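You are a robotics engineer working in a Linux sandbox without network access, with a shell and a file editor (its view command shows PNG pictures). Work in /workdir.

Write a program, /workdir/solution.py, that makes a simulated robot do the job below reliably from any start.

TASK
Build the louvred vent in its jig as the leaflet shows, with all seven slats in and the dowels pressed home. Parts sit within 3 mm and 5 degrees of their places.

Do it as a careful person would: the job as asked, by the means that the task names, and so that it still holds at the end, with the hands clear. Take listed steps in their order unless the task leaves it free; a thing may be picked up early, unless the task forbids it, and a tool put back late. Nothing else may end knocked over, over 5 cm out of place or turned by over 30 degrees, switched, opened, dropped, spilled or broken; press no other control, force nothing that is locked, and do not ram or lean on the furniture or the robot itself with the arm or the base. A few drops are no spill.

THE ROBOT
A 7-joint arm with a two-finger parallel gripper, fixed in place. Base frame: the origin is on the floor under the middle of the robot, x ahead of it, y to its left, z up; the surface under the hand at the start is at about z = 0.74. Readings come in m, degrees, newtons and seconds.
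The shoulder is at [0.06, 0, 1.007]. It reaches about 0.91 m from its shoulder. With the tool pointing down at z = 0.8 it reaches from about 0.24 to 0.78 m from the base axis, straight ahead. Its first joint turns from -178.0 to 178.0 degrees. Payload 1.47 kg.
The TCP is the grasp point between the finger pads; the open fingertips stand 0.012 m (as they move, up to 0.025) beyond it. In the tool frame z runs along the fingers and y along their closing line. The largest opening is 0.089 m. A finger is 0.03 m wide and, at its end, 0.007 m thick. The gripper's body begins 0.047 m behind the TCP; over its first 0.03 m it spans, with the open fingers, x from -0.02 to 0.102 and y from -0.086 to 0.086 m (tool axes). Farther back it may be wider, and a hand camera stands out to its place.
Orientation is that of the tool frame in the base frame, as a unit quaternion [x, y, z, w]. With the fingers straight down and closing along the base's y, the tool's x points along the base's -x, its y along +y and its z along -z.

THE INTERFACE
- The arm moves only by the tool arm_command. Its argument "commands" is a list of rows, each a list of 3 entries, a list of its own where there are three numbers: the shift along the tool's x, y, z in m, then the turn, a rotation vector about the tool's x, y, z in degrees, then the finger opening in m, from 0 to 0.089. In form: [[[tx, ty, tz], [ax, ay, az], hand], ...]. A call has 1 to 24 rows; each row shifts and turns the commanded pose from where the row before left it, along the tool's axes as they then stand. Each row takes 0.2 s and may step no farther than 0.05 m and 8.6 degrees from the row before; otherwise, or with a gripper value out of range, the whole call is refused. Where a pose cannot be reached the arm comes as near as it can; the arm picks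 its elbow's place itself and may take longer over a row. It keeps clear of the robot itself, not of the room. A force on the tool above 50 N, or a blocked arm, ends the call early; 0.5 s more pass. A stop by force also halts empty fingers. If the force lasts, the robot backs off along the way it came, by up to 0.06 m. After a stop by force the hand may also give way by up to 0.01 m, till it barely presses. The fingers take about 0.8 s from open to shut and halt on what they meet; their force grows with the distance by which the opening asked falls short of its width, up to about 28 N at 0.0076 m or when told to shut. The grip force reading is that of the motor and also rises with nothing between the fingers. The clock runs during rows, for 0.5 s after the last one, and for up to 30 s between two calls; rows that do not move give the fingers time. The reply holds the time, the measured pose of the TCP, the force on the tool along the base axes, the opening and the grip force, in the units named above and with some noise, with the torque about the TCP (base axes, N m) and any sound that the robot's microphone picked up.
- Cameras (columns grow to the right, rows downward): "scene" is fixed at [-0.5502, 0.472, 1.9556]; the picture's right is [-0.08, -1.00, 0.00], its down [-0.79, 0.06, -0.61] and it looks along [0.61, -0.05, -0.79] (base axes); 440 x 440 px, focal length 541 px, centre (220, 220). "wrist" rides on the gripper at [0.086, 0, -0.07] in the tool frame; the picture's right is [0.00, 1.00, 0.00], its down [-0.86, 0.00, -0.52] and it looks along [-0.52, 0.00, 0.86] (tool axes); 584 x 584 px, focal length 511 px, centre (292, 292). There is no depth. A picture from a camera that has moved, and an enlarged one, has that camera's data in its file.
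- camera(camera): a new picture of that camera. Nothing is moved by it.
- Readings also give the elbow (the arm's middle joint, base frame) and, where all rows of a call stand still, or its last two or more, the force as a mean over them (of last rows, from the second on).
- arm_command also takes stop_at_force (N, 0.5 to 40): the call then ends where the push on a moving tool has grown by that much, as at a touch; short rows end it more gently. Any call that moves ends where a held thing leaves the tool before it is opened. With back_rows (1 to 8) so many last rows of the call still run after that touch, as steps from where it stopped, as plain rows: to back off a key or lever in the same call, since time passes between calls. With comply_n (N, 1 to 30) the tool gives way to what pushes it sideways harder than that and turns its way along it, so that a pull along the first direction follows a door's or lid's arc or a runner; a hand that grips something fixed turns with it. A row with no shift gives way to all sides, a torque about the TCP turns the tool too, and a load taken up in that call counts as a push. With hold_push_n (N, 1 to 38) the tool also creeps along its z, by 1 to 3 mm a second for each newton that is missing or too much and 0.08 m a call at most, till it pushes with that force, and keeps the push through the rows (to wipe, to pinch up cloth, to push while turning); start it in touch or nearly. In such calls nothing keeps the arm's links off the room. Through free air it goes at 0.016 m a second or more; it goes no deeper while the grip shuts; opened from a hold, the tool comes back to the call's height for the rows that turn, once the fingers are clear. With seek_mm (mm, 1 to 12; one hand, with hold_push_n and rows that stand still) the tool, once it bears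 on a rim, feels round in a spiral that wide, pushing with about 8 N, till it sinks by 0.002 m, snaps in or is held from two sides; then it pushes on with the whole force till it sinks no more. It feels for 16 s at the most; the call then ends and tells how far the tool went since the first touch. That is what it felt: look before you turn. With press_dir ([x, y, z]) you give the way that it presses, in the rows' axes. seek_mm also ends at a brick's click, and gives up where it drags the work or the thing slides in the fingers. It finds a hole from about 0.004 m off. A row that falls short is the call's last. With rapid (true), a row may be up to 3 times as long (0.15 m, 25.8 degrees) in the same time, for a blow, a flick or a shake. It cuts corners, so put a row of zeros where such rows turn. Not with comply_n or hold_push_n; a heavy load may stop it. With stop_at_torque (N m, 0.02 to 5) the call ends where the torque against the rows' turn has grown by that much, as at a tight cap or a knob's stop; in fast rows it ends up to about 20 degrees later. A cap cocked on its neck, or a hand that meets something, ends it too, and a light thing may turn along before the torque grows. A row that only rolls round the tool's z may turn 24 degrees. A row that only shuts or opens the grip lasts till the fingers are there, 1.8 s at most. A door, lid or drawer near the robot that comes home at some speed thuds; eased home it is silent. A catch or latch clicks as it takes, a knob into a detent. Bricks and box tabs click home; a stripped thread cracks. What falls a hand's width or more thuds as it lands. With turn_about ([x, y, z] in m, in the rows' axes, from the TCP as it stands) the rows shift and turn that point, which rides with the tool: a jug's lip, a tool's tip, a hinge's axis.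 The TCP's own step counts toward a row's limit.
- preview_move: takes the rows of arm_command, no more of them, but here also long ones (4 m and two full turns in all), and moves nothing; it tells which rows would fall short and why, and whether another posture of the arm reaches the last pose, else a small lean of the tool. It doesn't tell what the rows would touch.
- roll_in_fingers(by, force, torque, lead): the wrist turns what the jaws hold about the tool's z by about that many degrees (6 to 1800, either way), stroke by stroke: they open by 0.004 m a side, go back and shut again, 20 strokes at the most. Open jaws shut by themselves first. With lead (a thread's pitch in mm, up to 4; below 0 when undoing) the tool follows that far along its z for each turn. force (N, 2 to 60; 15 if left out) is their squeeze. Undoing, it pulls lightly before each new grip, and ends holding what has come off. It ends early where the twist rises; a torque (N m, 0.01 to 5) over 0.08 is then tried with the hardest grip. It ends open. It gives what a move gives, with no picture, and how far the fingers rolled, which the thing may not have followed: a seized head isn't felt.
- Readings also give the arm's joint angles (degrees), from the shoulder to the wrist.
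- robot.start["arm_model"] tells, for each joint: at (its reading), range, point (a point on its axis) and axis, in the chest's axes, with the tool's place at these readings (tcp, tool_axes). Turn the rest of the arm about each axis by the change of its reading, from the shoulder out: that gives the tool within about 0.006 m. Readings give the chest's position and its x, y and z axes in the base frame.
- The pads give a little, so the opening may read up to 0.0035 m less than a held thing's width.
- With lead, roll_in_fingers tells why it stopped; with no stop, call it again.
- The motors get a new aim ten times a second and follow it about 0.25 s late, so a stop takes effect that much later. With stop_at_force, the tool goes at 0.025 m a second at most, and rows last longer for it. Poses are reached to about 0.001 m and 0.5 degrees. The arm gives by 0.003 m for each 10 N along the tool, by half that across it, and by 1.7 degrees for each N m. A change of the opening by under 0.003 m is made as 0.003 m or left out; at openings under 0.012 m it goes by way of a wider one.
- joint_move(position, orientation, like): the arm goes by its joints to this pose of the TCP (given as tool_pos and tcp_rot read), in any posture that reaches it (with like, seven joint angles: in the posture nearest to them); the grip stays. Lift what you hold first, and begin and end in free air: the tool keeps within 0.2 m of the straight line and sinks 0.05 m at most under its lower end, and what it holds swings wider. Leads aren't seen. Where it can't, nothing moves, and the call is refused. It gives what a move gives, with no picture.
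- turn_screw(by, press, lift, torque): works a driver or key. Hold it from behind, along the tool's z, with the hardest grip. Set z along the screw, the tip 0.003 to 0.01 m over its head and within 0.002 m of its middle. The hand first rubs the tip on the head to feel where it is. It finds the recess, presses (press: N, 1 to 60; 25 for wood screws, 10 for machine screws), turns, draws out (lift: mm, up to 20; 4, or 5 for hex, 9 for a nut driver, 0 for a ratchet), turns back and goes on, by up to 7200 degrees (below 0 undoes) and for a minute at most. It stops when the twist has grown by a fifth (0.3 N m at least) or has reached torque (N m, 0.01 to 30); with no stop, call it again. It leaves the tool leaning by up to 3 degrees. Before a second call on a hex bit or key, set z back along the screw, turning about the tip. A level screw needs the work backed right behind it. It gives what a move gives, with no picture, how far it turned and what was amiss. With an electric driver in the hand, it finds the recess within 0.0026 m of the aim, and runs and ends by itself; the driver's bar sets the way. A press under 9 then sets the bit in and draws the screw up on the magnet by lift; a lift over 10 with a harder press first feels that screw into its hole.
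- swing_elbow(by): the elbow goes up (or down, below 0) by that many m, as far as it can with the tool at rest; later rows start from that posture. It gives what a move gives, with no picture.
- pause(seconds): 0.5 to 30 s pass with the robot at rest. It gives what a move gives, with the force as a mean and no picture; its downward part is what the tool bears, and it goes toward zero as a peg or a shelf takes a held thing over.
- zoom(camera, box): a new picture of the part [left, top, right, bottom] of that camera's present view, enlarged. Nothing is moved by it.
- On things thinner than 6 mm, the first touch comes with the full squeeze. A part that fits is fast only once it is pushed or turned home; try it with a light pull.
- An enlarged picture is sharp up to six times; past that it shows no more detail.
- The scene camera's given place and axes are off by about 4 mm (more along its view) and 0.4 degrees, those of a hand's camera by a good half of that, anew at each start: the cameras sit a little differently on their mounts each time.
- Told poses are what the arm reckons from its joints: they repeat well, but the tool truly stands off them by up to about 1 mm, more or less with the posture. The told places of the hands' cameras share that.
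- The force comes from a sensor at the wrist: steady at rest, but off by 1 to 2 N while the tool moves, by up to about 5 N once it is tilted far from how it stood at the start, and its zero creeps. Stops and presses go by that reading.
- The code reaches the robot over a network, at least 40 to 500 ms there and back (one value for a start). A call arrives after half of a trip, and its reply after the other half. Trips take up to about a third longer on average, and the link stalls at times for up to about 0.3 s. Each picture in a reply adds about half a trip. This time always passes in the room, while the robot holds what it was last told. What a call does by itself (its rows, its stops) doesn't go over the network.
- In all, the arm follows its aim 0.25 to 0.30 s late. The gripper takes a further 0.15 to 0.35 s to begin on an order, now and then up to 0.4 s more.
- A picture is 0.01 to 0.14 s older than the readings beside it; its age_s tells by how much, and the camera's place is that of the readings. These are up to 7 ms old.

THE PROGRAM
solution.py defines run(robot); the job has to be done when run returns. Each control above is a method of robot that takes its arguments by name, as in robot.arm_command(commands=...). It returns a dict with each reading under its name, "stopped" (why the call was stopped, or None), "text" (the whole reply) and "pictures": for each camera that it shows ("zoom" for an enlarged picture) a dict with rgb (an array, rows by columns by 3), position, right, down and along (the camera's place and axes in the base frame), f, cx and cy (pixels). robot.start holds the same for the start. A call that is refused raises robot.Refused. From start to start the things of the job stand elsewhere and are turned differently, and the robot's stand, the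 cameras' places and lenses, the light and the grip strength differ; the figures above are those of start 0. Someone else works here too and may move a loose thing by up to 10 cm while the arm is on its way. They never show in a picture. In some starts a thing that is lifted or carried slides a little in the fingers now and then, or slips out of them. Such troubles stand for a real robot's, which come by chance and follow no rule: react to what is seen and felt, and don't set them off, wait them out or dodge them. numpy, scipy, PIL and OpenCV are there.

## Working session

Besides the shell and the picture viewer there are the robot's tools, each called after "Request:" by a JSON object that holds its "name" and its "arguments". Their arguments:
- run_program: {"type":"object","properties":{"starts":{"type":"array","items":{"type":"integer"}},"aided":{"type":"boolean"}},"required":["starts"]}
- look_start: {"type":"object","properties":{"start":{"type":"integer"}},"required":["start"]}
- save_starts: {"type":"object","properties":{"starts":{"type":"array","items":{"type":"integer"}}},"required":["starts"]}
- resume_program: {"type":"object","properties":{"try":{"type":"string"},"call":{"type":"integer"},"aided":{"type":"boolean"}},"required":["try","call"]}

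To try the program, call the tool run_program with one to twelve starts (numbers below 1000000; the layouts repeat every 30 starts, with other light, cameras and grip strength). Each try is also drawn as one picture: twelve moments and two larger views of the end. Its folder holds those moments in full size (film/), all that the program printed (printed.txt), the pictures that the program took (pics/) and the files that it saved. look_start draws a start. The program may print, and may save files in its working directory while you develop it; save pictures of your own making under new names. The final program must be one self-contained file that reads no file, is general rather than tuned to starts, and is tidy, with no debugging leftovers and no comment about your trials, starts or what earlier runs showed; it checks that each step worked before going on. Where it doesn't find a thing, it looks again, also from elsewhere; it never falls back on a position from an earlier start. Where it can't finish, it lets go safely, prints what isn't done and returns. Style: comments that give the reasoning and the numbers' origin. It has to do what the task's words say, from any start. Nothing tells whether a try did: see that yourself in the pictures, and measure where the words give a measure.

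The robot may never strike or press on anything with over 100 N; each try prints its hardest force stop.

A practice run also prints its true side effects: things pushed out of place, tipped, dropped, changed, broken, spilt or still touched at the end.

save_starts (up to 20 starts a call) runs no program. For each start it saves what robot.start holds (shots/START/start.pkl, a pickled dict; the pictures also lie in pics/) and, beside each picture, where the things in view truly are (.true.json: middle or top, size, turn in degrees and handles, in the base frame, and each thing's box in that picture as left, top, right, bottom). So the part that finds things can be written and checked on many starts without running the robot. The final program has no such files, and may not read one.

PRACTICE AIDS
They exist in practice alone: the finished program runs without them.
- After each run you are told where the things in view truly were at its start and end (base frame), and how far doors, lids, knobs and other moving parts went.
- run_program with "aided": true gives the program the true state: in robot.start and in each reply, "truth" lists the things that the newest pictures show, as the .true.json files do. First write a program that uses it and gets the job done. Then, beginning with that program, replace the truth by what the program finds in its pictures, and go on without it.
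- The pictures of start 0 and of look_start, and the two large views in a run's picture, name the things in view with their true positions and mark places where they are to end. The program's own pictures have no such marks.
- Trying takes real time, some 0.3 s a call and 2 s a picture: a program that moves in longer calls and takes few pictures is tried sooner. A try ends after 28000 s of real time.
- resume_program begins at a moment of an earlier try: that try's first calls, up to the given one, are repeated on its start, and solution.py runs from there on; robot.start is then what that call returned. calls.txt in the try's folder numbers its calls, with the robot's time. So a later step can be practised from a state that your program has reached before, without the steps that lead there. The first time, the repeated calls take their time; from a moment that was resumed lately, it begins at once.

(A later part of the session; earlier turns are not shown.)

View /workdir/pics/v.png

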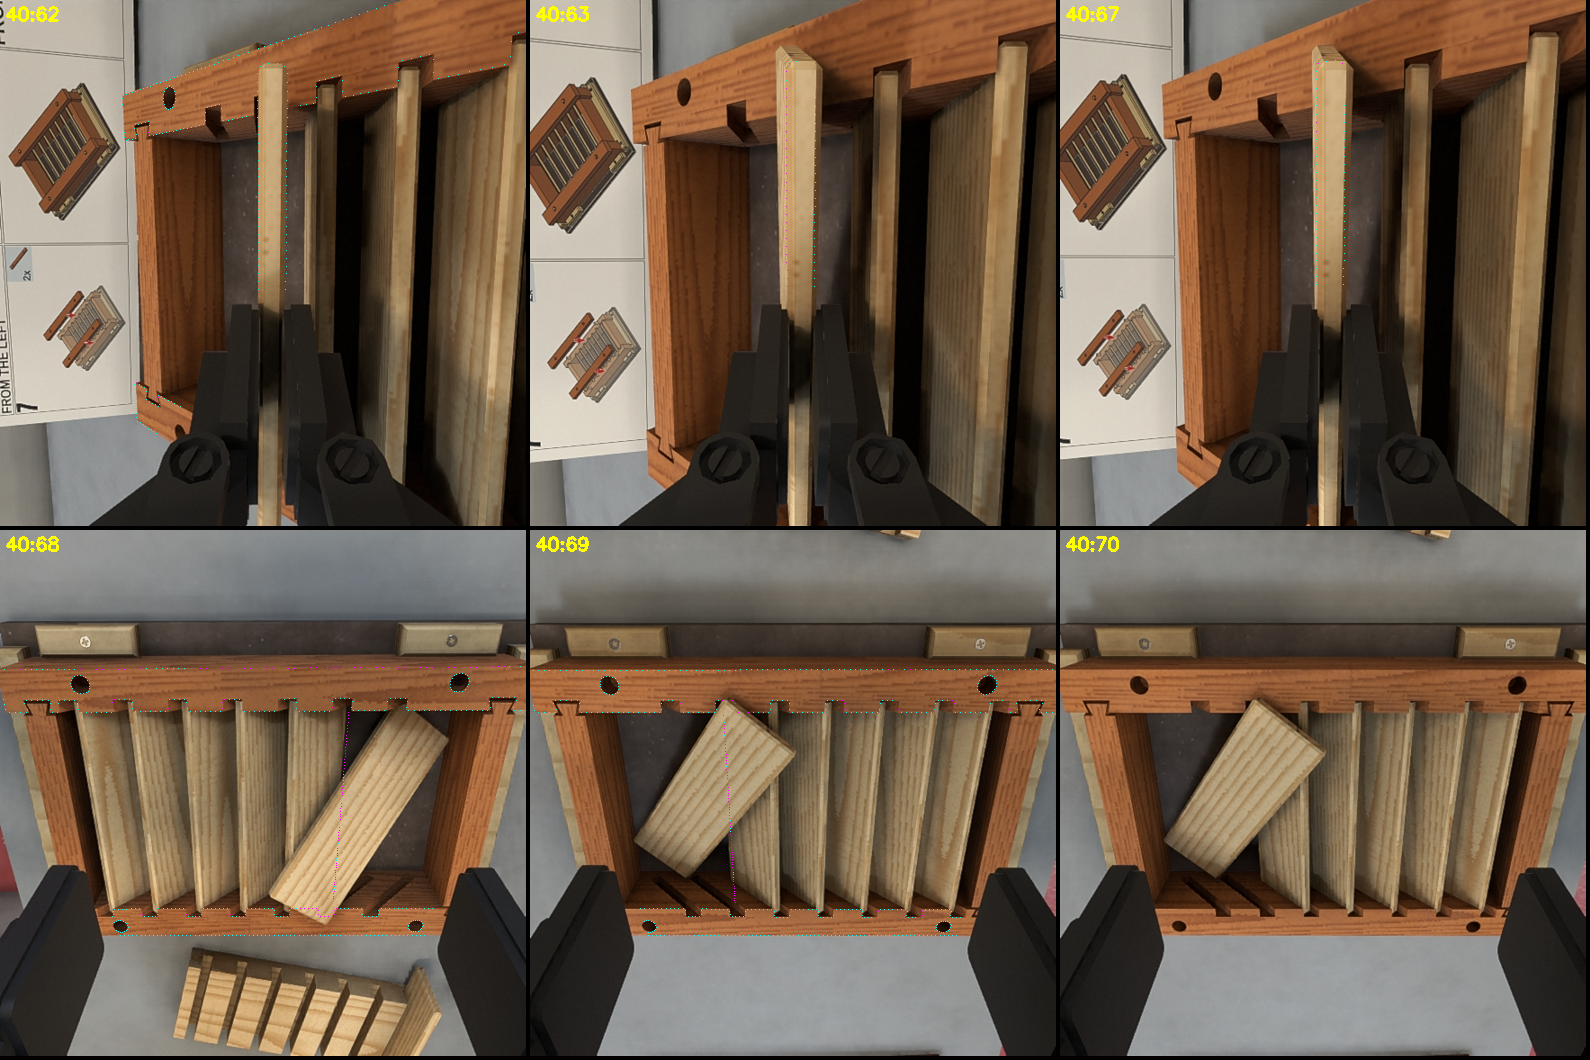

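```bash
cd /workdir && cat src/b_arm.py
```

```text
# ---------------------------------------------------------------------------- the hand and the arm

OPEN = 0.089
PAD = 0.015            # half the width of a pad
DOWN = turn('x', 180)  # fingers down, the camera on the +x side
STRAIGHT = 23          # joint 4 with the arm stretched
CAMERA_TILT = 31.15    # the wrist camera looks this far from the fingers' direction
WRIST_CAMERA = shift(0.0856, 0, -0.0696) @ turn('y', -CAMERA_TILT) @ turn('z', 90)


def tip(opening):
    """How far the fingertips stand beyond the TCP; the linkage swings them along an arc."""
    return np.interp(opening, [0, 0.02, 0.045, 0.07, OPEN], [0.0244, 0.0252, 0.0236, 0.0185, 0.0124])


def finger_boxes(opening):
    """Pads, their backing and the linkage in the tool frame, as measured on the hand's outline."""
    t, w = tip(opening), opening / 2
    elbow_y = np.interp(opening, [0, 0.02, 0.045, OPEN], [0.051, 0.061, 0.071, 0.086])
    elbow_z = np.interp(opening, [0, 0.02, 0.045, OPEN], [-0.036, -0.041, -0.049, -0.066])
    boxes = []
    for side in (-1, 1):
        boxes += [box((-PAD, PAD), (side * w, side * (w + 0.007)), (t - 0.040, t)),
                  box((-0.008, 0.008), (side * (w + 0.007), side * (w + 0.0135)), (t - 0.050, t - 0.008)),
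                  box((-0.014, 0.014), (side * (w + 0.004), side * (w + 0.016)), (t - 0.066, t - 0.038))]
        a, b = np.array([0, side * (w + 0.014), t - 0.047]), np.array([0, side * elbow_y, elbow_z])
        slope = np.degrees(np.arctan2(b[2] - a[2], b[1] - a[1]))
        boxes.append((shift(*(a + b) / 2) @ turn('x', slope) @ shift(z=-side * 0.006),
                      np.array([0.007, np.linalg.norm(b - a) / 2, 0.007])))
    return boxes


BODY_BOXES = [box((-0.028, 0.028), (-0.052, 0.052), (-0.080, -0.047)),
              box((-0.036, 0.036), (-0.052, 0.052), (-0.150, -0.080)),
              box((-0.058, -0.034), (-0.017, 0.017), (-0.120, -0.080)),   # the cable's plug
              box((0.071, 0.108), (-0.014, 0.014), (-0.100, -0.063)),     # the camera
              box((-0.045, 0.045), (-0.045, 0.045), (-0.290, -0.150))]    # the last wrist link
BODY_POINTS = box_outline(BODY_BOXES, 0.008)


class Hand:
    """The hand at one opening, with what it holds, as boxes and as points on their edges."""

    def __init__(self, opening, load=()):
        fingers = finger_boxes(opening)
        self.loaded, self.boxes = bool(load), fingers + BODY_BOXES + list(load)
        self.points = np.vstack([box_outline(fingers + list(load), 0.005), BODY_POINTS])

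    def lowest(self, T):
        return (self.points @ T[2, :3]).min() + T[2, 3]


bare_hand = functools.cache(Hand)


class Kinematics:
    """The arm's model from robot.start, used to choose poses that it reaches in an easy posture."""

    def __init__(self, start):
        model, chest = start['arm_model'], np.array(start['chest position'])
        self.zero = np.array(model['at'])
        self.low, self.high = np.array(model['range']).T + [[5], [-5]]
        self.points = np.array(model['point']) + chest
        self.axes = np.array(model['axis']) / np.linalg.norm(model['axis'], axis=1)[:, None]
        self.tool = pose(Rotation.from_matrix(np.array(model['tool_axes']).T).as_matrix(), model['tcp'] + chest)
        self.shoulder = self.points[1]

    def forward(self, q):
        """The tool's pose, and a point on and the direction of each joint's axis."""
        turns = Rotation.from_rotvec(self.axes * np.radians(q - self.zero)[:, None]).as_matrix()
        R, t = np.eye(3), np.zeros(3)
        points, axes = np.empty((7, 3)), np.empty((7, 3))
        for i in range(7):
            points[i], axes[i] = R @ self.points[i] + t, R @ self.axes[i]
            R = R @ turns[i]
            t = points[i] - R @ self.points[i]
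        return pose(R, t) @ self.tool, points, axes

    def bearing(self, point):
        return heading(point - self.shoulder)

    def radius(self, point):
        return np.linalg.norm((point - self.shoulder)[:2])

    def solve_from(self, T, q, bend=15):
        """Damped Newton steps with joint 3 held, since it only swings the elbow.

        The elbow has to stay bent by `bend`; 15 degrees leave 6 mm of reach for the model's error.
        """
        q, free = np.array(q, float), [0, 1, 3, 4, 5, 6]
        for _ in range(30):
            now, points, axes = self.forward(q)
            error = np.r_[T[:3, 3] - now[:3, 3], 0.3 * rotvec(T @ inv(now))]
            if np.linalg.norm(error) < 0.3 * MM:
                return q if q[3] > STRAIGHT + bend else None
            J = np.vstack([np.cross(axes, now[:3, 3] - points).T, 0.3 * axes.T])[:, free]
            step = np.degrees(np.linalg.solve(J.T @ J + 2e-4 * np.eye(6), J.T @ error))
            q[free] += step * min(1, 25 / np.abs(step).max())
            q = np.clip(q, self.low, self.high)
        return None

    def solve(self, T, strict=True):
        """Joint angles that reach T with the elbow up and, if strict, the wrist bent inward; or None."""
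        behind = apply(T, (0, 0, -0.247))  # where the last joint's axis passes the wrist
        span = np.linalg.norm(behind - self.shoulder)
        if strict and (not 0.17 < span < 0.72 or self.radius(behind) < 0.13):
            return None
        arm = [self.bearing(behind), np.interp(span, (0.2, 0.45, 0.7), (-30, 5, 65)), 0,
               np.interp(span, (0.2, 0.45, 0.7), (170, 125, 30))]
        wrist = self.forward(np.r_[arm, 0, 0, 0])[0][:3, :3].T @ T[:3, :3]
        q5, q6, q7 = heading(-wrist[:, 2]), np.degrees(np.arccos(wrist[2, 2])), -heading(wrist[2])
        for roll in (q7, -np.sign(q7) * 165)[:1 + (abs(q7) > 150)]:
            q = self.solve_from(T, np.clip(arm + [q5, q6, roll], self.low, self.high), 15 if strict else 5)
            if q is not None and (not strict or q[3] < 175 and q[5] > 12 and abs(q[4]) < 120):
                return q
        return None

    @staticmethod
    def strain(q):
        """Zero for an easy posture, about one where the arm is nearly stretched or folded, or a joint near its end.

        Turned by more than about 105 degrees, the arm comes near the robot's body.
        """
        return (np.maximum([(abs(q[0]) - 100) / 7, (60 - q[3]) / 20, (q[3] - 155) / 15, (abs(q[4]) - 80) / 40,
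                            (30 - q[5]) / 20, (abs(q[6]) - 155) / 15], 0) ** 2).sum()

    def link_points(self, q):
        """The centre line of the forearm and wrist; these links are about 0.05 m in radius."""
        points = self.forward(q)[1]
        return np.vstack([np.linspace(points[3], points[4], 8), np.linspace(points[4], points[6], 4)])


class Arm:
    """Sends rows. They are relative to the commanded pose, so that pose is kept here as `aim`."""

    def __init__(self, robot):
        self.robot = robot
        self.reply = robot.start
        self.kinematics = Kinematics(robot.start)
        self.aim = self.measured
        self.aim_is_exact = False
        self.opening = OPEN

    @property
    def measured(self):
        return pose(Rotation.from_quat(self.reply['tcp_rot']).as_matrix(), self.reply['tool_pos'])

    @property
    def joints(self):
        return np.array(self.reply['joint angles'])

    def follow(self, poses, step=0.03, degrees=7.0, rest=0, **options):
        """Go through the poses in straight lines; returns the reason of a stop, or None."""
        path = [self.aim]
        for T in poses:
            start = path[-1]
            distance, angle = apart(start, T)
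            count = int(max(1, np.ceil(distance / step - 1e-6), np.ceil(angle / degrees - 1e-6)))
            path += [between(start, T, (i + 1) / count) for i in range(count)]
        path += [path[-1]] * rest
        for first in range(0, len(path) - 1, 24):
            part = path[first:first + 25]
            steps = [inv(A) @ B for A, B in zip(part, part[1:])]
            rows = [[D[:3, 3].tolist(), np.degrees(rotvec(D)).tolist(), float(self.opening)] for D in steps]
            self.reply = self.robot.arm_command(commands=rows, **options)
            self.aim = part[-1]
            if self.reply['stopped']:
                self.aim = self.stopped_at(part)
                self.aim_is_exact = False
                if 'left the tool' in self.reply['stopped']:
                    raise Trouble('the part slipped out of the fingers')
                return self.reply['stopped']
            if 'out of reach' in self.reply['text']:
                self.aim, self.aim_is_exact = self.measured, False
                raise Trouble('a pose is out of reach')
        return None

    def stopped_at(self, path):
        """After a stop at a touch the commanded pose lies on the row's line, abreast of the tool."""
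        row = re.search(r'row (\d+)', self.reply['stopped'])
        if not row or "row's line" not in self.reply['stopped']:
            return self.measured
        A, B = path[int(row.group(1)) - 1], path[int(row.group(1))]
        line = B[:3, 3] - A[:3, 3]
        if np.linalg.norm(line) < 1e-6:
            return B
        along = (self.measured[:3, 3] - A[:3, 3]) @ line / (line @ line)
        return pose(B[:3, :3], A[:3, 3] + along * line)

    def move(self, *poses, **options):
        """A move through free air, which has to arrive."""
        stopped = self.follow(poses, **options)
        if stopped:
            raise Trouble('a move was stopped: ' + stopped)
        # At rest the tool stands within about 1 mm and 0.7 degrees; after a wide swing it needs time to get there.
        before = None
        for limit in (1.1, 1.2, 1.3, 1.6, 2.5, 4):
            goal, now = self.aim, self.measured
            distance, angle = apart(now, goal)
            if distance < limit * MM and angle < 0.7 * limit:
                return
            if before is not None and apart(before, now)[0] < 0.5 * MM:   # it rests, so `aim` has drifted from the robot's
                self.aim, self.aim_is_exact = now, False
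            before = now
            if self.follow([goal], stop_at_force=5):
                break
        self.aim, self.aim_is_exact = self.measured, False
        raise Trouble('a pose was not reached')

    def set_fingers(self, opening):
        self.opening = opening
        self.follow([self.aim], rest=2)
        return self.reply['width']

    def take_posture(self, q):
        """In free air: take the planned posture, which also makes `aim` exact again."""
        if self.aim_is_exact and np.abs(self.joints - q).max() < 12:
            return
        try:
            self.reply = self.robot.joint_move(position=self.aim[:3, 3].tolist(), like=q.tolist(),
                                               orientation=Rotation.from_matrix(self.aim[:3, :3]).as_quat().tolist())
        except self.robot.Refused:
            return
        self.aim_is_exact = not self.reply['stopped']
        if self.reply['stopped']:
            self.aim = self.measured
            raise Trouble('a change of posture was stopped')
```

```bash
cd /workdir && cat src/g_build.py | sed -n 1,420p
```

```text
# ---------------------------------------------------------------------------- the job

TOLD_LEVEL = 0.74
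SIDES, ENDS = {1: 'left', -1: 'right'}, {-1: 'near', 1: 'far'}
# The leaflet's steps in its order, as name: (kind, side, place along the jambs).
STEPS = {**{kind.name: (kind, side, 0) for side, kind in JAMBS.items()},
         **{f'{ENDS[end]} rail': (RAIL, 0, end * SOCKET_X) for end in ENDS},
         **{f'slat {i + 1}': (SLAT, 0, x) for i, x in enumerate(MOUTHS)},
         **{f'{ENDS[end]} {SIDES[side]} dowel': (DOWEL, side, end * HOLE_X) for side in SIDES for end in ENDS},
         **{f'{SIDES[side]} strip': (STRIP, side, 0) for side in SIDES}}


def view(target, bearing, tilt, distance):
    """The tool's pose for a picture of the target; the camera looks `tilt` from straight down toward `bearing`."""
    return (shift(*target) @ turn('z', bearing) @ DOWN @ turn('y', tilt) @ turn('z', 90) @ shift(z=-distance)
            @ inv(WRIST_CAMERA))


class Builder:
    def __init__(self, robot):
        self.robot, self.arm, self.camera = robot, Arm(robot), Camera()
        self.kinematics = self.arm.kinematics
        self.planner = Planner(self.kinematics)
        self.level = TOLD_LEVEL
        self.jig = self.leaflet = None
        self.measured_up = False
        self.survey_shifts = itertools.cycle([(0, 0), (0.04, 0.04), (-0.04, -0.04), (0.04, -0.04)])
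        self.loose, self.built, self.done = [], {}, set()
        self.tried = []                            # the hand's poses at the picks of the present step
        self.held = self.hold = self.grip = None   # the thing in the hand, its pose in the tool frame, its grip
        self.grain = None                          # the marks on it
        self.engaged = None                        # the seat whose guides it may be in

    # ------------------------------------------------------------------ what is where

    @property
    def bench(self):
        return self.jig @ shift(z=-PLATE)

    def fixtures(self):
        boxes = boxes_of(self.built.values())
        if self.jig is not None:
            boxes += placed(self.jig, JIG_BOXES)
        if self.leaflet is not None:
            boxes += placed(self.leaflet, LEAFLET_BOXES)
        return boxes

    def room(self, but=None):
        """All that is known to stand about, with the robot's own foot."""
        foot = placed(pose(pos=self.kinematics.shoulder), [box((-0.06, 0.06), (-0.06, 0.06), (-0.27, -0.1))])
        return Room(foot + self.fixtures() + boxes_of(thing for thing in self.loose if thing is not but),
                    [] if self.jig is None else placed(self.bench, WALLS), self.level)

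    def hand(self):
        """What it holds may have slid down by some millimetres."""
        if not self.held:
            return Hand(self.arm.opening)
        return Hand(self.grip.width, [(self.hold @ shift(*-by * self.grip.way), self.held.kind.half) for by in (0, 0.012)])

    def station(self, x):
        """The frame midway between the jambs, x along them."""
        left, right = (apply(self.built[JAMBS[side].name].pose, (x, 0, 0)) for side in (1, -1))
        return flat(*(left + right) / 2, heading(left - right) - 90)

    def seat(self, name):
        kind, side, x = STEPS[name]
        both_ways = HALF_TURNS[:2]
        if kind in JAMB_SIDES:
            return Seat(name, kind, self.jig @ shift(0, side * JAMB_Y, kind.half[2]), [np.eye(4)], 0.0135, JAMB_ENTRY)
        if kind is RAIL:
            return Seat(name, kind, self.station(x) @ turn('z', 90), both_ways, 0.046, tight=0.02)
        if kind is SLAT:
            # The grooves fall away from the robot at 45 degrees and hold a slat's middle 21 mm under their mouths.
            frame = self.station(x + 0.021) @ shift(z=0.002) @ turn('y', -45) @ turn('z', 90)
            return Seat(name, kind, frame, both_ways, 0.0585, SLAT_ENTRY, least=0.041, most=0.029)
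        top = self.built[JAMBS[side].name].pose @ shift(x, side * HOLE_Y, JAMB_HALF[2])
        if kind is STRIP:
            return Seat(name, kind, top @ shift(z=kind.half[2]), both_ways, 0.014)
        lies = [turn('z', a) @ turn('y', b) for a in range(0, 360, 30) for b in (90, -90)]
        return Seat(name, kind, top @ shift(z=kind.half[0] - HOLE_DEPTH), lies, HOLE_DEPTH, least=0.012, most=0.006, push=8,
                    tight=0.012)

    # ------------------------------------------------------------------ moving and looking

    def travel(self, goal, height=0.06):
        """The tallest loose things, the slats in their block, stand 0.058 m high; go over them wherever they may be."""
        arm, q = self.arm, self.kinematics.solve(goal, strict=False)
        if q is None:
            raise NoWay('a pose is out of reach')
        room, hand = self.room(self.held), self.hand()
        poses = self.planner.route((arm.aim, arm.joints), (goal, q), room, hand, height)
        if poses is None and hand.lowest(arm.aim) < self.level + 0.1:
            self.rise(0.06)   # the arm may be too folded or stretched to lift the hand straight up
            poses = self.planner.route((arm.aim, arm.joints), (goal, q), room, hand, height)
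        if poses is None:
            raise NoWay('no clear way was found')
        arm.move(*poses, step=0.03 if self.held else 0.045, degrees=8.4, rest=1)
        arm.take_posture(arm.joints if self.held else q)

    def rise(self, by):
        """Feel the way up, and a little toward an easy reach; a stretched arm cannot go straight up at all."""
        arm, at = self.arm, self.arm.aim[:3, 3]
        inward = turn('z', self.kinematics.bearing(at))[:3, 0] * np.sign(0.45 - self.kinematics.radius(at))
        shares = (0.4, 0.8) if arm.joints[3] < STRAIGHT + 22 else (0, 0.25)
        arm.follow([shift(*inward * by * share) @ raised(arm.aim, up) for share, up in zip(shares, (by / 2, by))],
                   step=0.005, stop_at_force=6)

    def snap(self):
        picture = Picture(self.robot.camera(camera='wrist')['pictures']['wrist'], self.camera)
        picture.cover(placed(picture.tool, finger_boxes(self.arm.reply['width'])), 1.5 * MM)
        return picture

    def look_from(self, views, height):
        """A picture from the first of these poses that the arm reaches with ease, or None."""
        room, hand = self.room(), Hand(OPEN)
        self.arm.opening = OPEN
        for T in views:
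            q = self.planner.posture(T, room)
            if q is not None and self.kinematics.strain(q) < 0.5 and room.gap(T, hand) > 0.03:
                with contextlib.suppress(NoWay):
                    self.travel(T, height)
                    return self.snap()
        return None

    def look_down_on(self, targets):
        """Pictures from 0.45 m up, which keeps the hand above the leaflet."""
        if abs(wrap(self.kinematics.bearing(targets[-1]) - self.arm.joints[0])) < abs(
                wrap(self.kinematics.bearing(targets[0]) - self.arm.joints[0])):
            targets = targets[::-1]
        pictures = [self.look_from((view(target, self.kinematics.bearing(target), tilt, 0.45 / np.cos(np.radians(tilt)))
                                    for tilt in (0, 10, -10, 20, -20, 30, -31, 40)), 0.28) for target in targets]
        if not any(pictures):
            raise Trouble('the hand cannot get over the bench')
        return [picture for picture in pictures if picture]

    def look_round_jig(self, sides):
        """Pictures that each hold the whole jig, from these bearings in its frame."""
        ahead = heading(self.jig[:3, 0])
        pictures = [self.look_from((view(self.jig[:3, 3], ahead + side + off, tilt, 0.33) for off in (0, 20, -20)
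                                    for tilt in ((-25, -15) if side else (5, -5, -15))), 0.14) for side in sides]
        return [picture for picture in pictures if picture]

    def look_round_part(self, kind, T):
        """Pictures that each hold the whole part, from its four sides."""
        distance = np.clip(2.4 * kind.half[0], 0.22, 0.34)
        pictures = [self.look_from((view(T[:3, 3], heading(T[:3, 0]) + side + off, tilt, distance) for off, tilt in
                                    ((0, -25), (25, -25), (-25, -25), (180, 20), (0, -12), (180, 8))), 0.16)
                    for side in (90, 0, -90, 180)]
        return [picture for picture in pictures if picture]

    def survey(self):
        """Pictures of all the bench in reach, each time from other places."""
        x, y = next(self.survey_shifts)
        return self.look_down_on([apply(self.bench, (x + across, y + along, 0)) for along, order in
                                  ((-0.42, 1), (-0.14, -1), (0.14, 1), (0.42, -1)) for across in (-0.05, 0.2)[::order]])

    def find_jig(self):
        """First in the fixed camera's picture, else in a sweep of the wrist camera."""
        shoulder = self.kinematics.shoulder
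        self.jig = find_jig([Picture(self.robot.start['pictures']['scene'], Camera())], self.level, shoulder)
        for radius in (0.45, 0.55):
            if self.jig is None:
                arc = [apply(flat(*shoulder[:2], self.level, a), (radius, 0, 0)) for a in range(-75, 76, 25)]
                self.jig = find_jig(self.look_down_on(arc), self.level, shoulder)
        if self.jig is None:
            raise Trouble('the jig was not found')

    def feel_plate(self):
        """Pictures can't well tell the plate's height from the camera's own, so touch the plate."""
        arm = self.arm
        arm.opening = 0
        home = flat(*self.jig[:3, 3], self.kinematics.bearing(self.jig[:3, 3])) @ DOWN @ shift(z=-tip(0))
        self.travel(raised(home, 0.03))
        if not arm.follow([raised(home, -0.02)], step=0.004, stop_at_force=3):
            raise Trouble('the jig\'s plate was not felt')
        self.jig = raised(self.jig, arm.measured[2, 3] - home[2, 3])
        self.level = self.jig[2, 3] - PLATE
        arm.move(raised(home, 0.04))

    def calibrate(self):
        """The jig's place and the wrist camera's mounting, from the screws seen from three sides."""
        pictures = []
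        for sides in ((90, 0, -90), (-60, 30, 120)):
            pictures += self.look_round_jig(sides)
            self.camera.error = np.eye(4)
            (_, T), = Plan(pictures, self.jig @ shift(z=JIG_RIM_Z), (-0.25, 0.25), (-0.2, 0.2), 0.003).search(
                JIG_RIMS, np.arange(-4, 5), 1)
            T, _, _ = fit(JIG_RIMS, T, pictures, [0.004, 0.004, 0, 0, 0, 1],
                          camera_spread=[0.004, 0.004, 0.004, 0.3, 0.3, 0.3])
            T = T @ shift(z=-JIG_RIM_Z)
            stops = apply(T, [[(x, y, 0.0135) for y in np.linspace(-0.06, 0.06, 25)] for x in (-0.159, 0.159)])
            colours = np.vstack([picture.sample(stops, np.eye(3)).reshape(-1, 3) for picture in pictures])
            self.camera.gain *= JIG_WOOD / np.nanmedian(colours, 0)
            for _ in range(3):
                T, share, count = fit(JIG_SCREWS, T, pictures, [0.002, 0.002, 0, 0, 0, 0.5],
                                      camera_spread=[0.002, 0.002, 0.002, 0.3, 0.3, 0.3])
            if share > 0.5 and count > 150:
                self.jig = T
                return
        raise Trouble('the jig could not be measured')

    def take_stock(self, needed, pictures=None):
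        """Find what is not built in. For the kinds that are needed now, seek fallen parts too and look twice."""
        wanted = {kind: kind.count - sum(thing.kind is kind for thing in self.built.values()) for kind in KINDS}
        pictures, before = pictures or self.survey(), self.loose

        def missing(kind):
            return wanted[kind] - sum(thing.kind is kind for thing in self.loose)

        for last in (False, True):
            leaflet = find_leaflet(pictures, self.bench, AREA)
            self.leaflet = self.leaflet if leaflet is None else leaflet
            self.loose = find_things(pictures, self.bench, AREA, wanted, self.fixtures())
            # What does not show again may be hidden by a fallen part. It stays listed and is checked when its turn comes.
            for thing in sorted(before, key=lambda thing: thing.stray):
                twins = boxes_of(other for other in self.loose if other.kind is thing.kind)
                if missing(thing.kind) and (thing.kind not in needed if thing.stray else
                                            gap(apply(thing.pose, thing.kind.points), twins) > 0.018):
                    self.loose.append(thing)
            for kind in needed:
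                guesses = [thing.pose for thing in before if thing.kind is kind and thing.stray]
                while missing(kind) and (last or guesses) and self.find_fallen(kind, pictures, guesses):
                    pass
            if last or self.leaflet is not None and not any(missing(kind) for kind in needed):
                return
            pictures = pictures + self.survey()

    def find_fallen(self, kind, pictures, guesses):
        """Look for a part that may lie any way up, first in the survey and then from close by; returns whether it is found."""
        known = self.loose + list(self.built.values())
        alike = boxes_of(thing for thing in known if thing.kind.red == kind.red)
        alike += [] if self.leaflet is None else placed(self.leaflet, LEAFLET_BOXES)   # its drawings have the parts' colours
        unlike = boxes_of(thing for thing in known if thing.kind.red != kind.red) + placed(self.jig, JIG_BOXES[:1])
        (unlike if kind.red else alike).extend(placed(self.jig, JIG_BOXES[1:]))
        screens, swing = alike + unlike, np.degrees(2 * MM / kind.half)
        T, cover = Leftovers(pictures, kind.red, self.bench, alike, unlike).search(kind.half, guesses)
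        # A part that lies on others of its colour hardly stands out from above, so also look where it was lost.
        for T in [T] * int(cover > 0.3) + guesses[:1]:
            pictures = pictures + self.look_round_part(kind, T)
            T, cover = Leftovers(pictures, kind.red, self.bench, alike, unlike).search(kind.half, [T] + guesses)
            if cover < 0.5:
                continue
            for _ in range(2):
                T, share, _ = fit(balanced(kind.outline, 4), T, pictures,
                                  [0.004, 0.002, 0.002, min(swing[1:]), swing[0], swing[0]], kind.tint, screens)
            if share > 0.53:   # true parts reach 0.6 and more, look-alikes 0.47
                self.loose.append(Thing(kind, right_way_up(kind, settled(kind, T, self.level), pictures, screens), stray=True))
                return True
        return False

    def look_into_jig(self, side):
        """A picture from the left (1) or the right; the jambs, which the jig leaves some play, are measured anew."""
        pictures = self.look_round_jig([90 * side]) or self.look_round_jig([0])
        if not pictures:
            raise Trouble('the jig cannot be looked into')
        for side, kind in JAMBS.items():
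            if kind.name in self.built:
                jamb = self.built[kind.name]
                T, share, count = fit(jamb_top(side), jamb.pose, pictures, [0.0012, 0.0012, 0, 0, 0, 0.3], RED,
                                      boxes_of(thing for thing in self.built.values() if thing.kind in (DOWEL, STRIP)))
                if share > 0.4 and count > 100:
                    jamb.pose = T
        return pictures

    def see_seated(self, seat, pictures):
        """How far the seat's part shows from home along its way in, or None where it does not show there."""
        kind, home = seat.kind, seat.frame @ seat.lies[0]
        screens = placed(self.jig, JIG_BOXES) + boxes_of(thing for name, thing in self.built.items() if name != seat.name)
        # Only a slat's way in runs across the view; the depth of the other parts is felt.
        edges, spread = ((SLAT_TOP, [0.0003, 0.0003, 0.008, 0, 0.5, 0.1]) if kind is SLAT else
                         (kind.edges, [0.001, 0.001, 0.001, 0, 0, 0.3]))
        T, share, count = fit(edges, home, pictures, spread, kind.tint, screens)
        return seat.error(T)[0] if share > 0.4 and count > 8 and right_way_round(kind, T, pictures, screens) else None

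    # ------------------------------------------------------------------ picking up

    def hover(self, T, way):
        over = self.planner.lookout(T, way, self.room())
        if over is None:
            raise Trouble('there is no room for the hand')
        self.arm.opening = OPEN
        self.travel(over)

    def see_part(self, thing, grip):
        """Measure a loose part's pose anew from where the hand is about to take it."""
        kind, face = thing.kind, thing.pose @ grip.face
        picture = self.snap()
        if face[2, 2] > 0.9999:          # it lies flat
            spread = [0.0025, 0.002, 0, 0, 0, min(5, np.degrees(0.0015 / kind.half[0]))]
        elif abs(face[2, 0]) > 0.9999:   # it stands on end
            spread = [0, 0.0025, 0.0025, 3, 0.5, 3]
        else:
            spread = [0.002, 0.002, 0.0015, 2, 1, 1]
        screens = self.room(thing).boxes
        found = fit_closely(grip.edges, face, picture, spread, kind.tint, screens)
        if found is None and thing.stray:   # the grip on a fallen part may leave neither of its ends in view
            found = fit_closely(grip.edges, face, picture, [0, *spread[1:]], kind.tint, screens)
        if (found is None or wood_share(kind, found, grip.half, [picture]) < 0.8
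                or thing.pose[2, 2] > 0.9 and not right_way_round(kind, found @ inv(grip.face), [picture], screens)):
            thing.stray = True
            raise Trouble(f'the {kind.name} is not where it was')
        thing.pose = found @ inv(grip.face)
        self.grain = Grain(picture, found, grip.half) if kind.red else None

    def pick(self, thing, grip):
        arm, kind = self.arm, thing.kind
        self.tried.append(thing.pose @ grip.tool)
        self.hover(thing.pose @ grip.tool, thing.pose[:3, :3] @ grip.way)
        if not thing.play:
            self.see_part(thing, grip)
        at, way = thing.pose @ grip.tool, thing.pose[:3, :3] @ grip.way
        wide = grip.width + SPARE + 2 * thing.play
        arm.set_fingers(wide)
        sunk, over = 0.0, shift(*0.03 * way) @ at
        if way[2] > 0.9999 and bare_hand(grip.width).lowest(at) < self.level + 2 * MM:
            # The pads have to reach nearly down to the bench, so they feel for it.
            touched = arm.follow([over, raised(at, 0.004)], step=0.005, stop_at_force=4) or arm.follow(
                [raised(at, -0.008)], step=0.001, stop_at_force=3)
            arm.follow([raised(arm.aim, -0.001)], rest=1)   # at a stop the hand may have backed off the bench
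            sunk = self.level - Hand(arm.opening).lowest(arm.measured)
            blocked = not touched or abs(sunk) > 3.5 * MM
            if not blocked:
                at = raised(at, -sunk)
                arm.move(at)
        else:
            blocked = arm.follow([over, at], step=0.005, stop_at_force=5)
            if blocked and apart(arm.measured, at)[0] < 2.5 * MM:   # the pads have met what the part lies on
                at, blocked = shift(*0.8 * MM * way) @ arm.measured, False
                arm.move(at)
        if blocked:
            arm.follow([over])
            raise Trouble(f'the fingers met something beside the {kind.name}')
        tool = raised(arm.measured, sunk)
        if not -4 * MM < arm.set_fingers(0) - grip.width < 1.5 * MM:
            arm.set_fingers(wide)
            arm.follow([over])
            raise Trouble(f'the fingers did not close on the {kind.name}')
        # The pads centre the part and square it; its place along them stays as it was seen.
        hold = inv(tool) @ thing.pose
        square = inv(grip.tool)[:3, :3]
        swivel = np.degrees(rotvec(pose(hold[:3, :3] @ square.T))[1])
        self.held, self.grip = thing, grip
        self.hold = pose(turn('y', swivel)[:3, :3] @ square, hold[:3, 3] * [1, 0, 1])
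        self.loose.remove(thing)
        arm.move(raised(at, 0.022), step=0.005, stop_at_force=15)

    def holds(self):
        return self.held is not None and self.arm.reply['width'] > self.grip.width - 4 * MM

    def see_hold(self, picture):
        """Measure how the part lies in the fingers, where it can slide and swivel; returns whether it was seen.

        The camera lies in the plane of these moves, so it tells them apart by how wide the part shows,
        and red wood also by its grain.
        """
        kind, grip, pivot = self.held.kind, self.grip, shift(*self.grip.pivot)
        if not self.holds():
            raise Trouble(f'the {kind.name} slipped out of the fingers')
        guess, found, spreads = picture.tool @ self.hold @ grip.face, None, [(3, 4, 2), (4, 6, 6)]
        if kind.red:
            T, match = self.grain.locate(picture, guess, grip.pivot)
            # True matches mostly reach 0.6. False ones reach 0.57 far off, where the grain shows small.
            if match > 0.52 + apart(T, guess)[0] / 0.2:
                guess, found, spreads = T, T, [(1, 1, 1)]
        for along, down, swivel in spreads:
            T = fit_closely(moved(inv(pivot), grip.edges), guess @ pivot, picture,
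                            [along * MM, 0.5 * MM, down * MM, 0.2, swivel, 0.2], kind.tint, self.fixtures())
            if T is not None:
                found = T @ inv(pivot)
                break
        if found is not None:
            self.hold = inv(picture.tool) @ found @ inv(grip.face)
            self.grain = Grain(picture, found, grip.half) if kind.red else None
        return found is not None

    # ------------------------------------------------------------------ building in

    def see_frame(self, picture):
        """Where the jambs show from this very posture, as a small move of the whole frame."""
        if not all(kind.name in self.built for kind in JAMBS.values()):
            return np.eye(4)
        centre = picture.tool @ self.hold
        picture.cover([(centre, self.held.kind.half)], 1.5 * MM)
        centre = pose(pos=centre[:3, 3])
        edges = np.vstack([moved(inv(centre) @ self.built[kind.name].pose, jamb_top(side)) for side, kind in JAMBS.items()])
        screens = boxes_of(thing for thing in self.built.values() if thing.kind in (DOWEL, STRIP))
        T, share, count = fit(edges, centre, [picture], [0.0022, 0.0022, 0.0015, 0, 0, 0.2], RED, screens)
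        return T @ inv(centre) if share > 0.35 and count > 15 else np.eye(4)

    def before(self, seat, lie):
        """The hand's pose for a picture of the held part together with its guides."""
        T = seat.backed(seat.frame @ lie @ inv(self.hold), seat.travel + 0.015)
        if seat.kind is STRIP:   # it would hide its dowels, so look from beside them
            return shift(*0.035 * np.sign(apply(inv(self.jig), seat.frame[:3, 3])[1]) * self.jig[:3, 1]) @ T
        ahead = np.sign(T[:3, 0] @ seat.frame[:3, 0]) * seat.frame[:3, 0]
        if seat.kind is RAIL:    # its tail shows best over the dark plate
            return shift(*-0.025 * ahead) @ T
        if seat.kind is SLAT:    # its end has to show over the jamb, as pale things may lie beyond that
            eye = (T @ WRIST_CAMERA)[:3, 3] - seat.frame[:3, 3]
            end = SLAT_HALF[0] * ahead + (seat.travel + 0.015 + SLAT_HALF[2]) * seat.frame[:3, 2]
            behind = end + (end - eye) * (JAMB_HALF[2] - end[2]) / (end - eye)[2]
            return shift(*np.clip(JAMB_Y - behind @ ahead, -0.05, 0) * ahead) @ T
        return T

    def push(self, seat, home, short):
        """Take the hand to `short` before home; after a touch push on while that gains way."""
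        arm, left = self.arm, np.inf
        goal = seat.backed(home, short or -1.5 * MM)
        while True:
            stopped = arm.follow([goal], step=0.003, rest=2, stop_at_force=seat.push)
            before, left = left, (arm.measured[:3, 3] - home[:3, 3]) @ seat.frame[:3, 2]
            if not stopped or before - left < MM or left < short + 1.5 * MM:
                return left

    def enter(self, seat, lie, drift, aim):
        """One try at the seat; returns whether the part is in."""
        arm = self.arm
        frame, tool = drift @ seat.frame @ shift(*np.array(aim) * MM), lie @ inv(self.hold)
```

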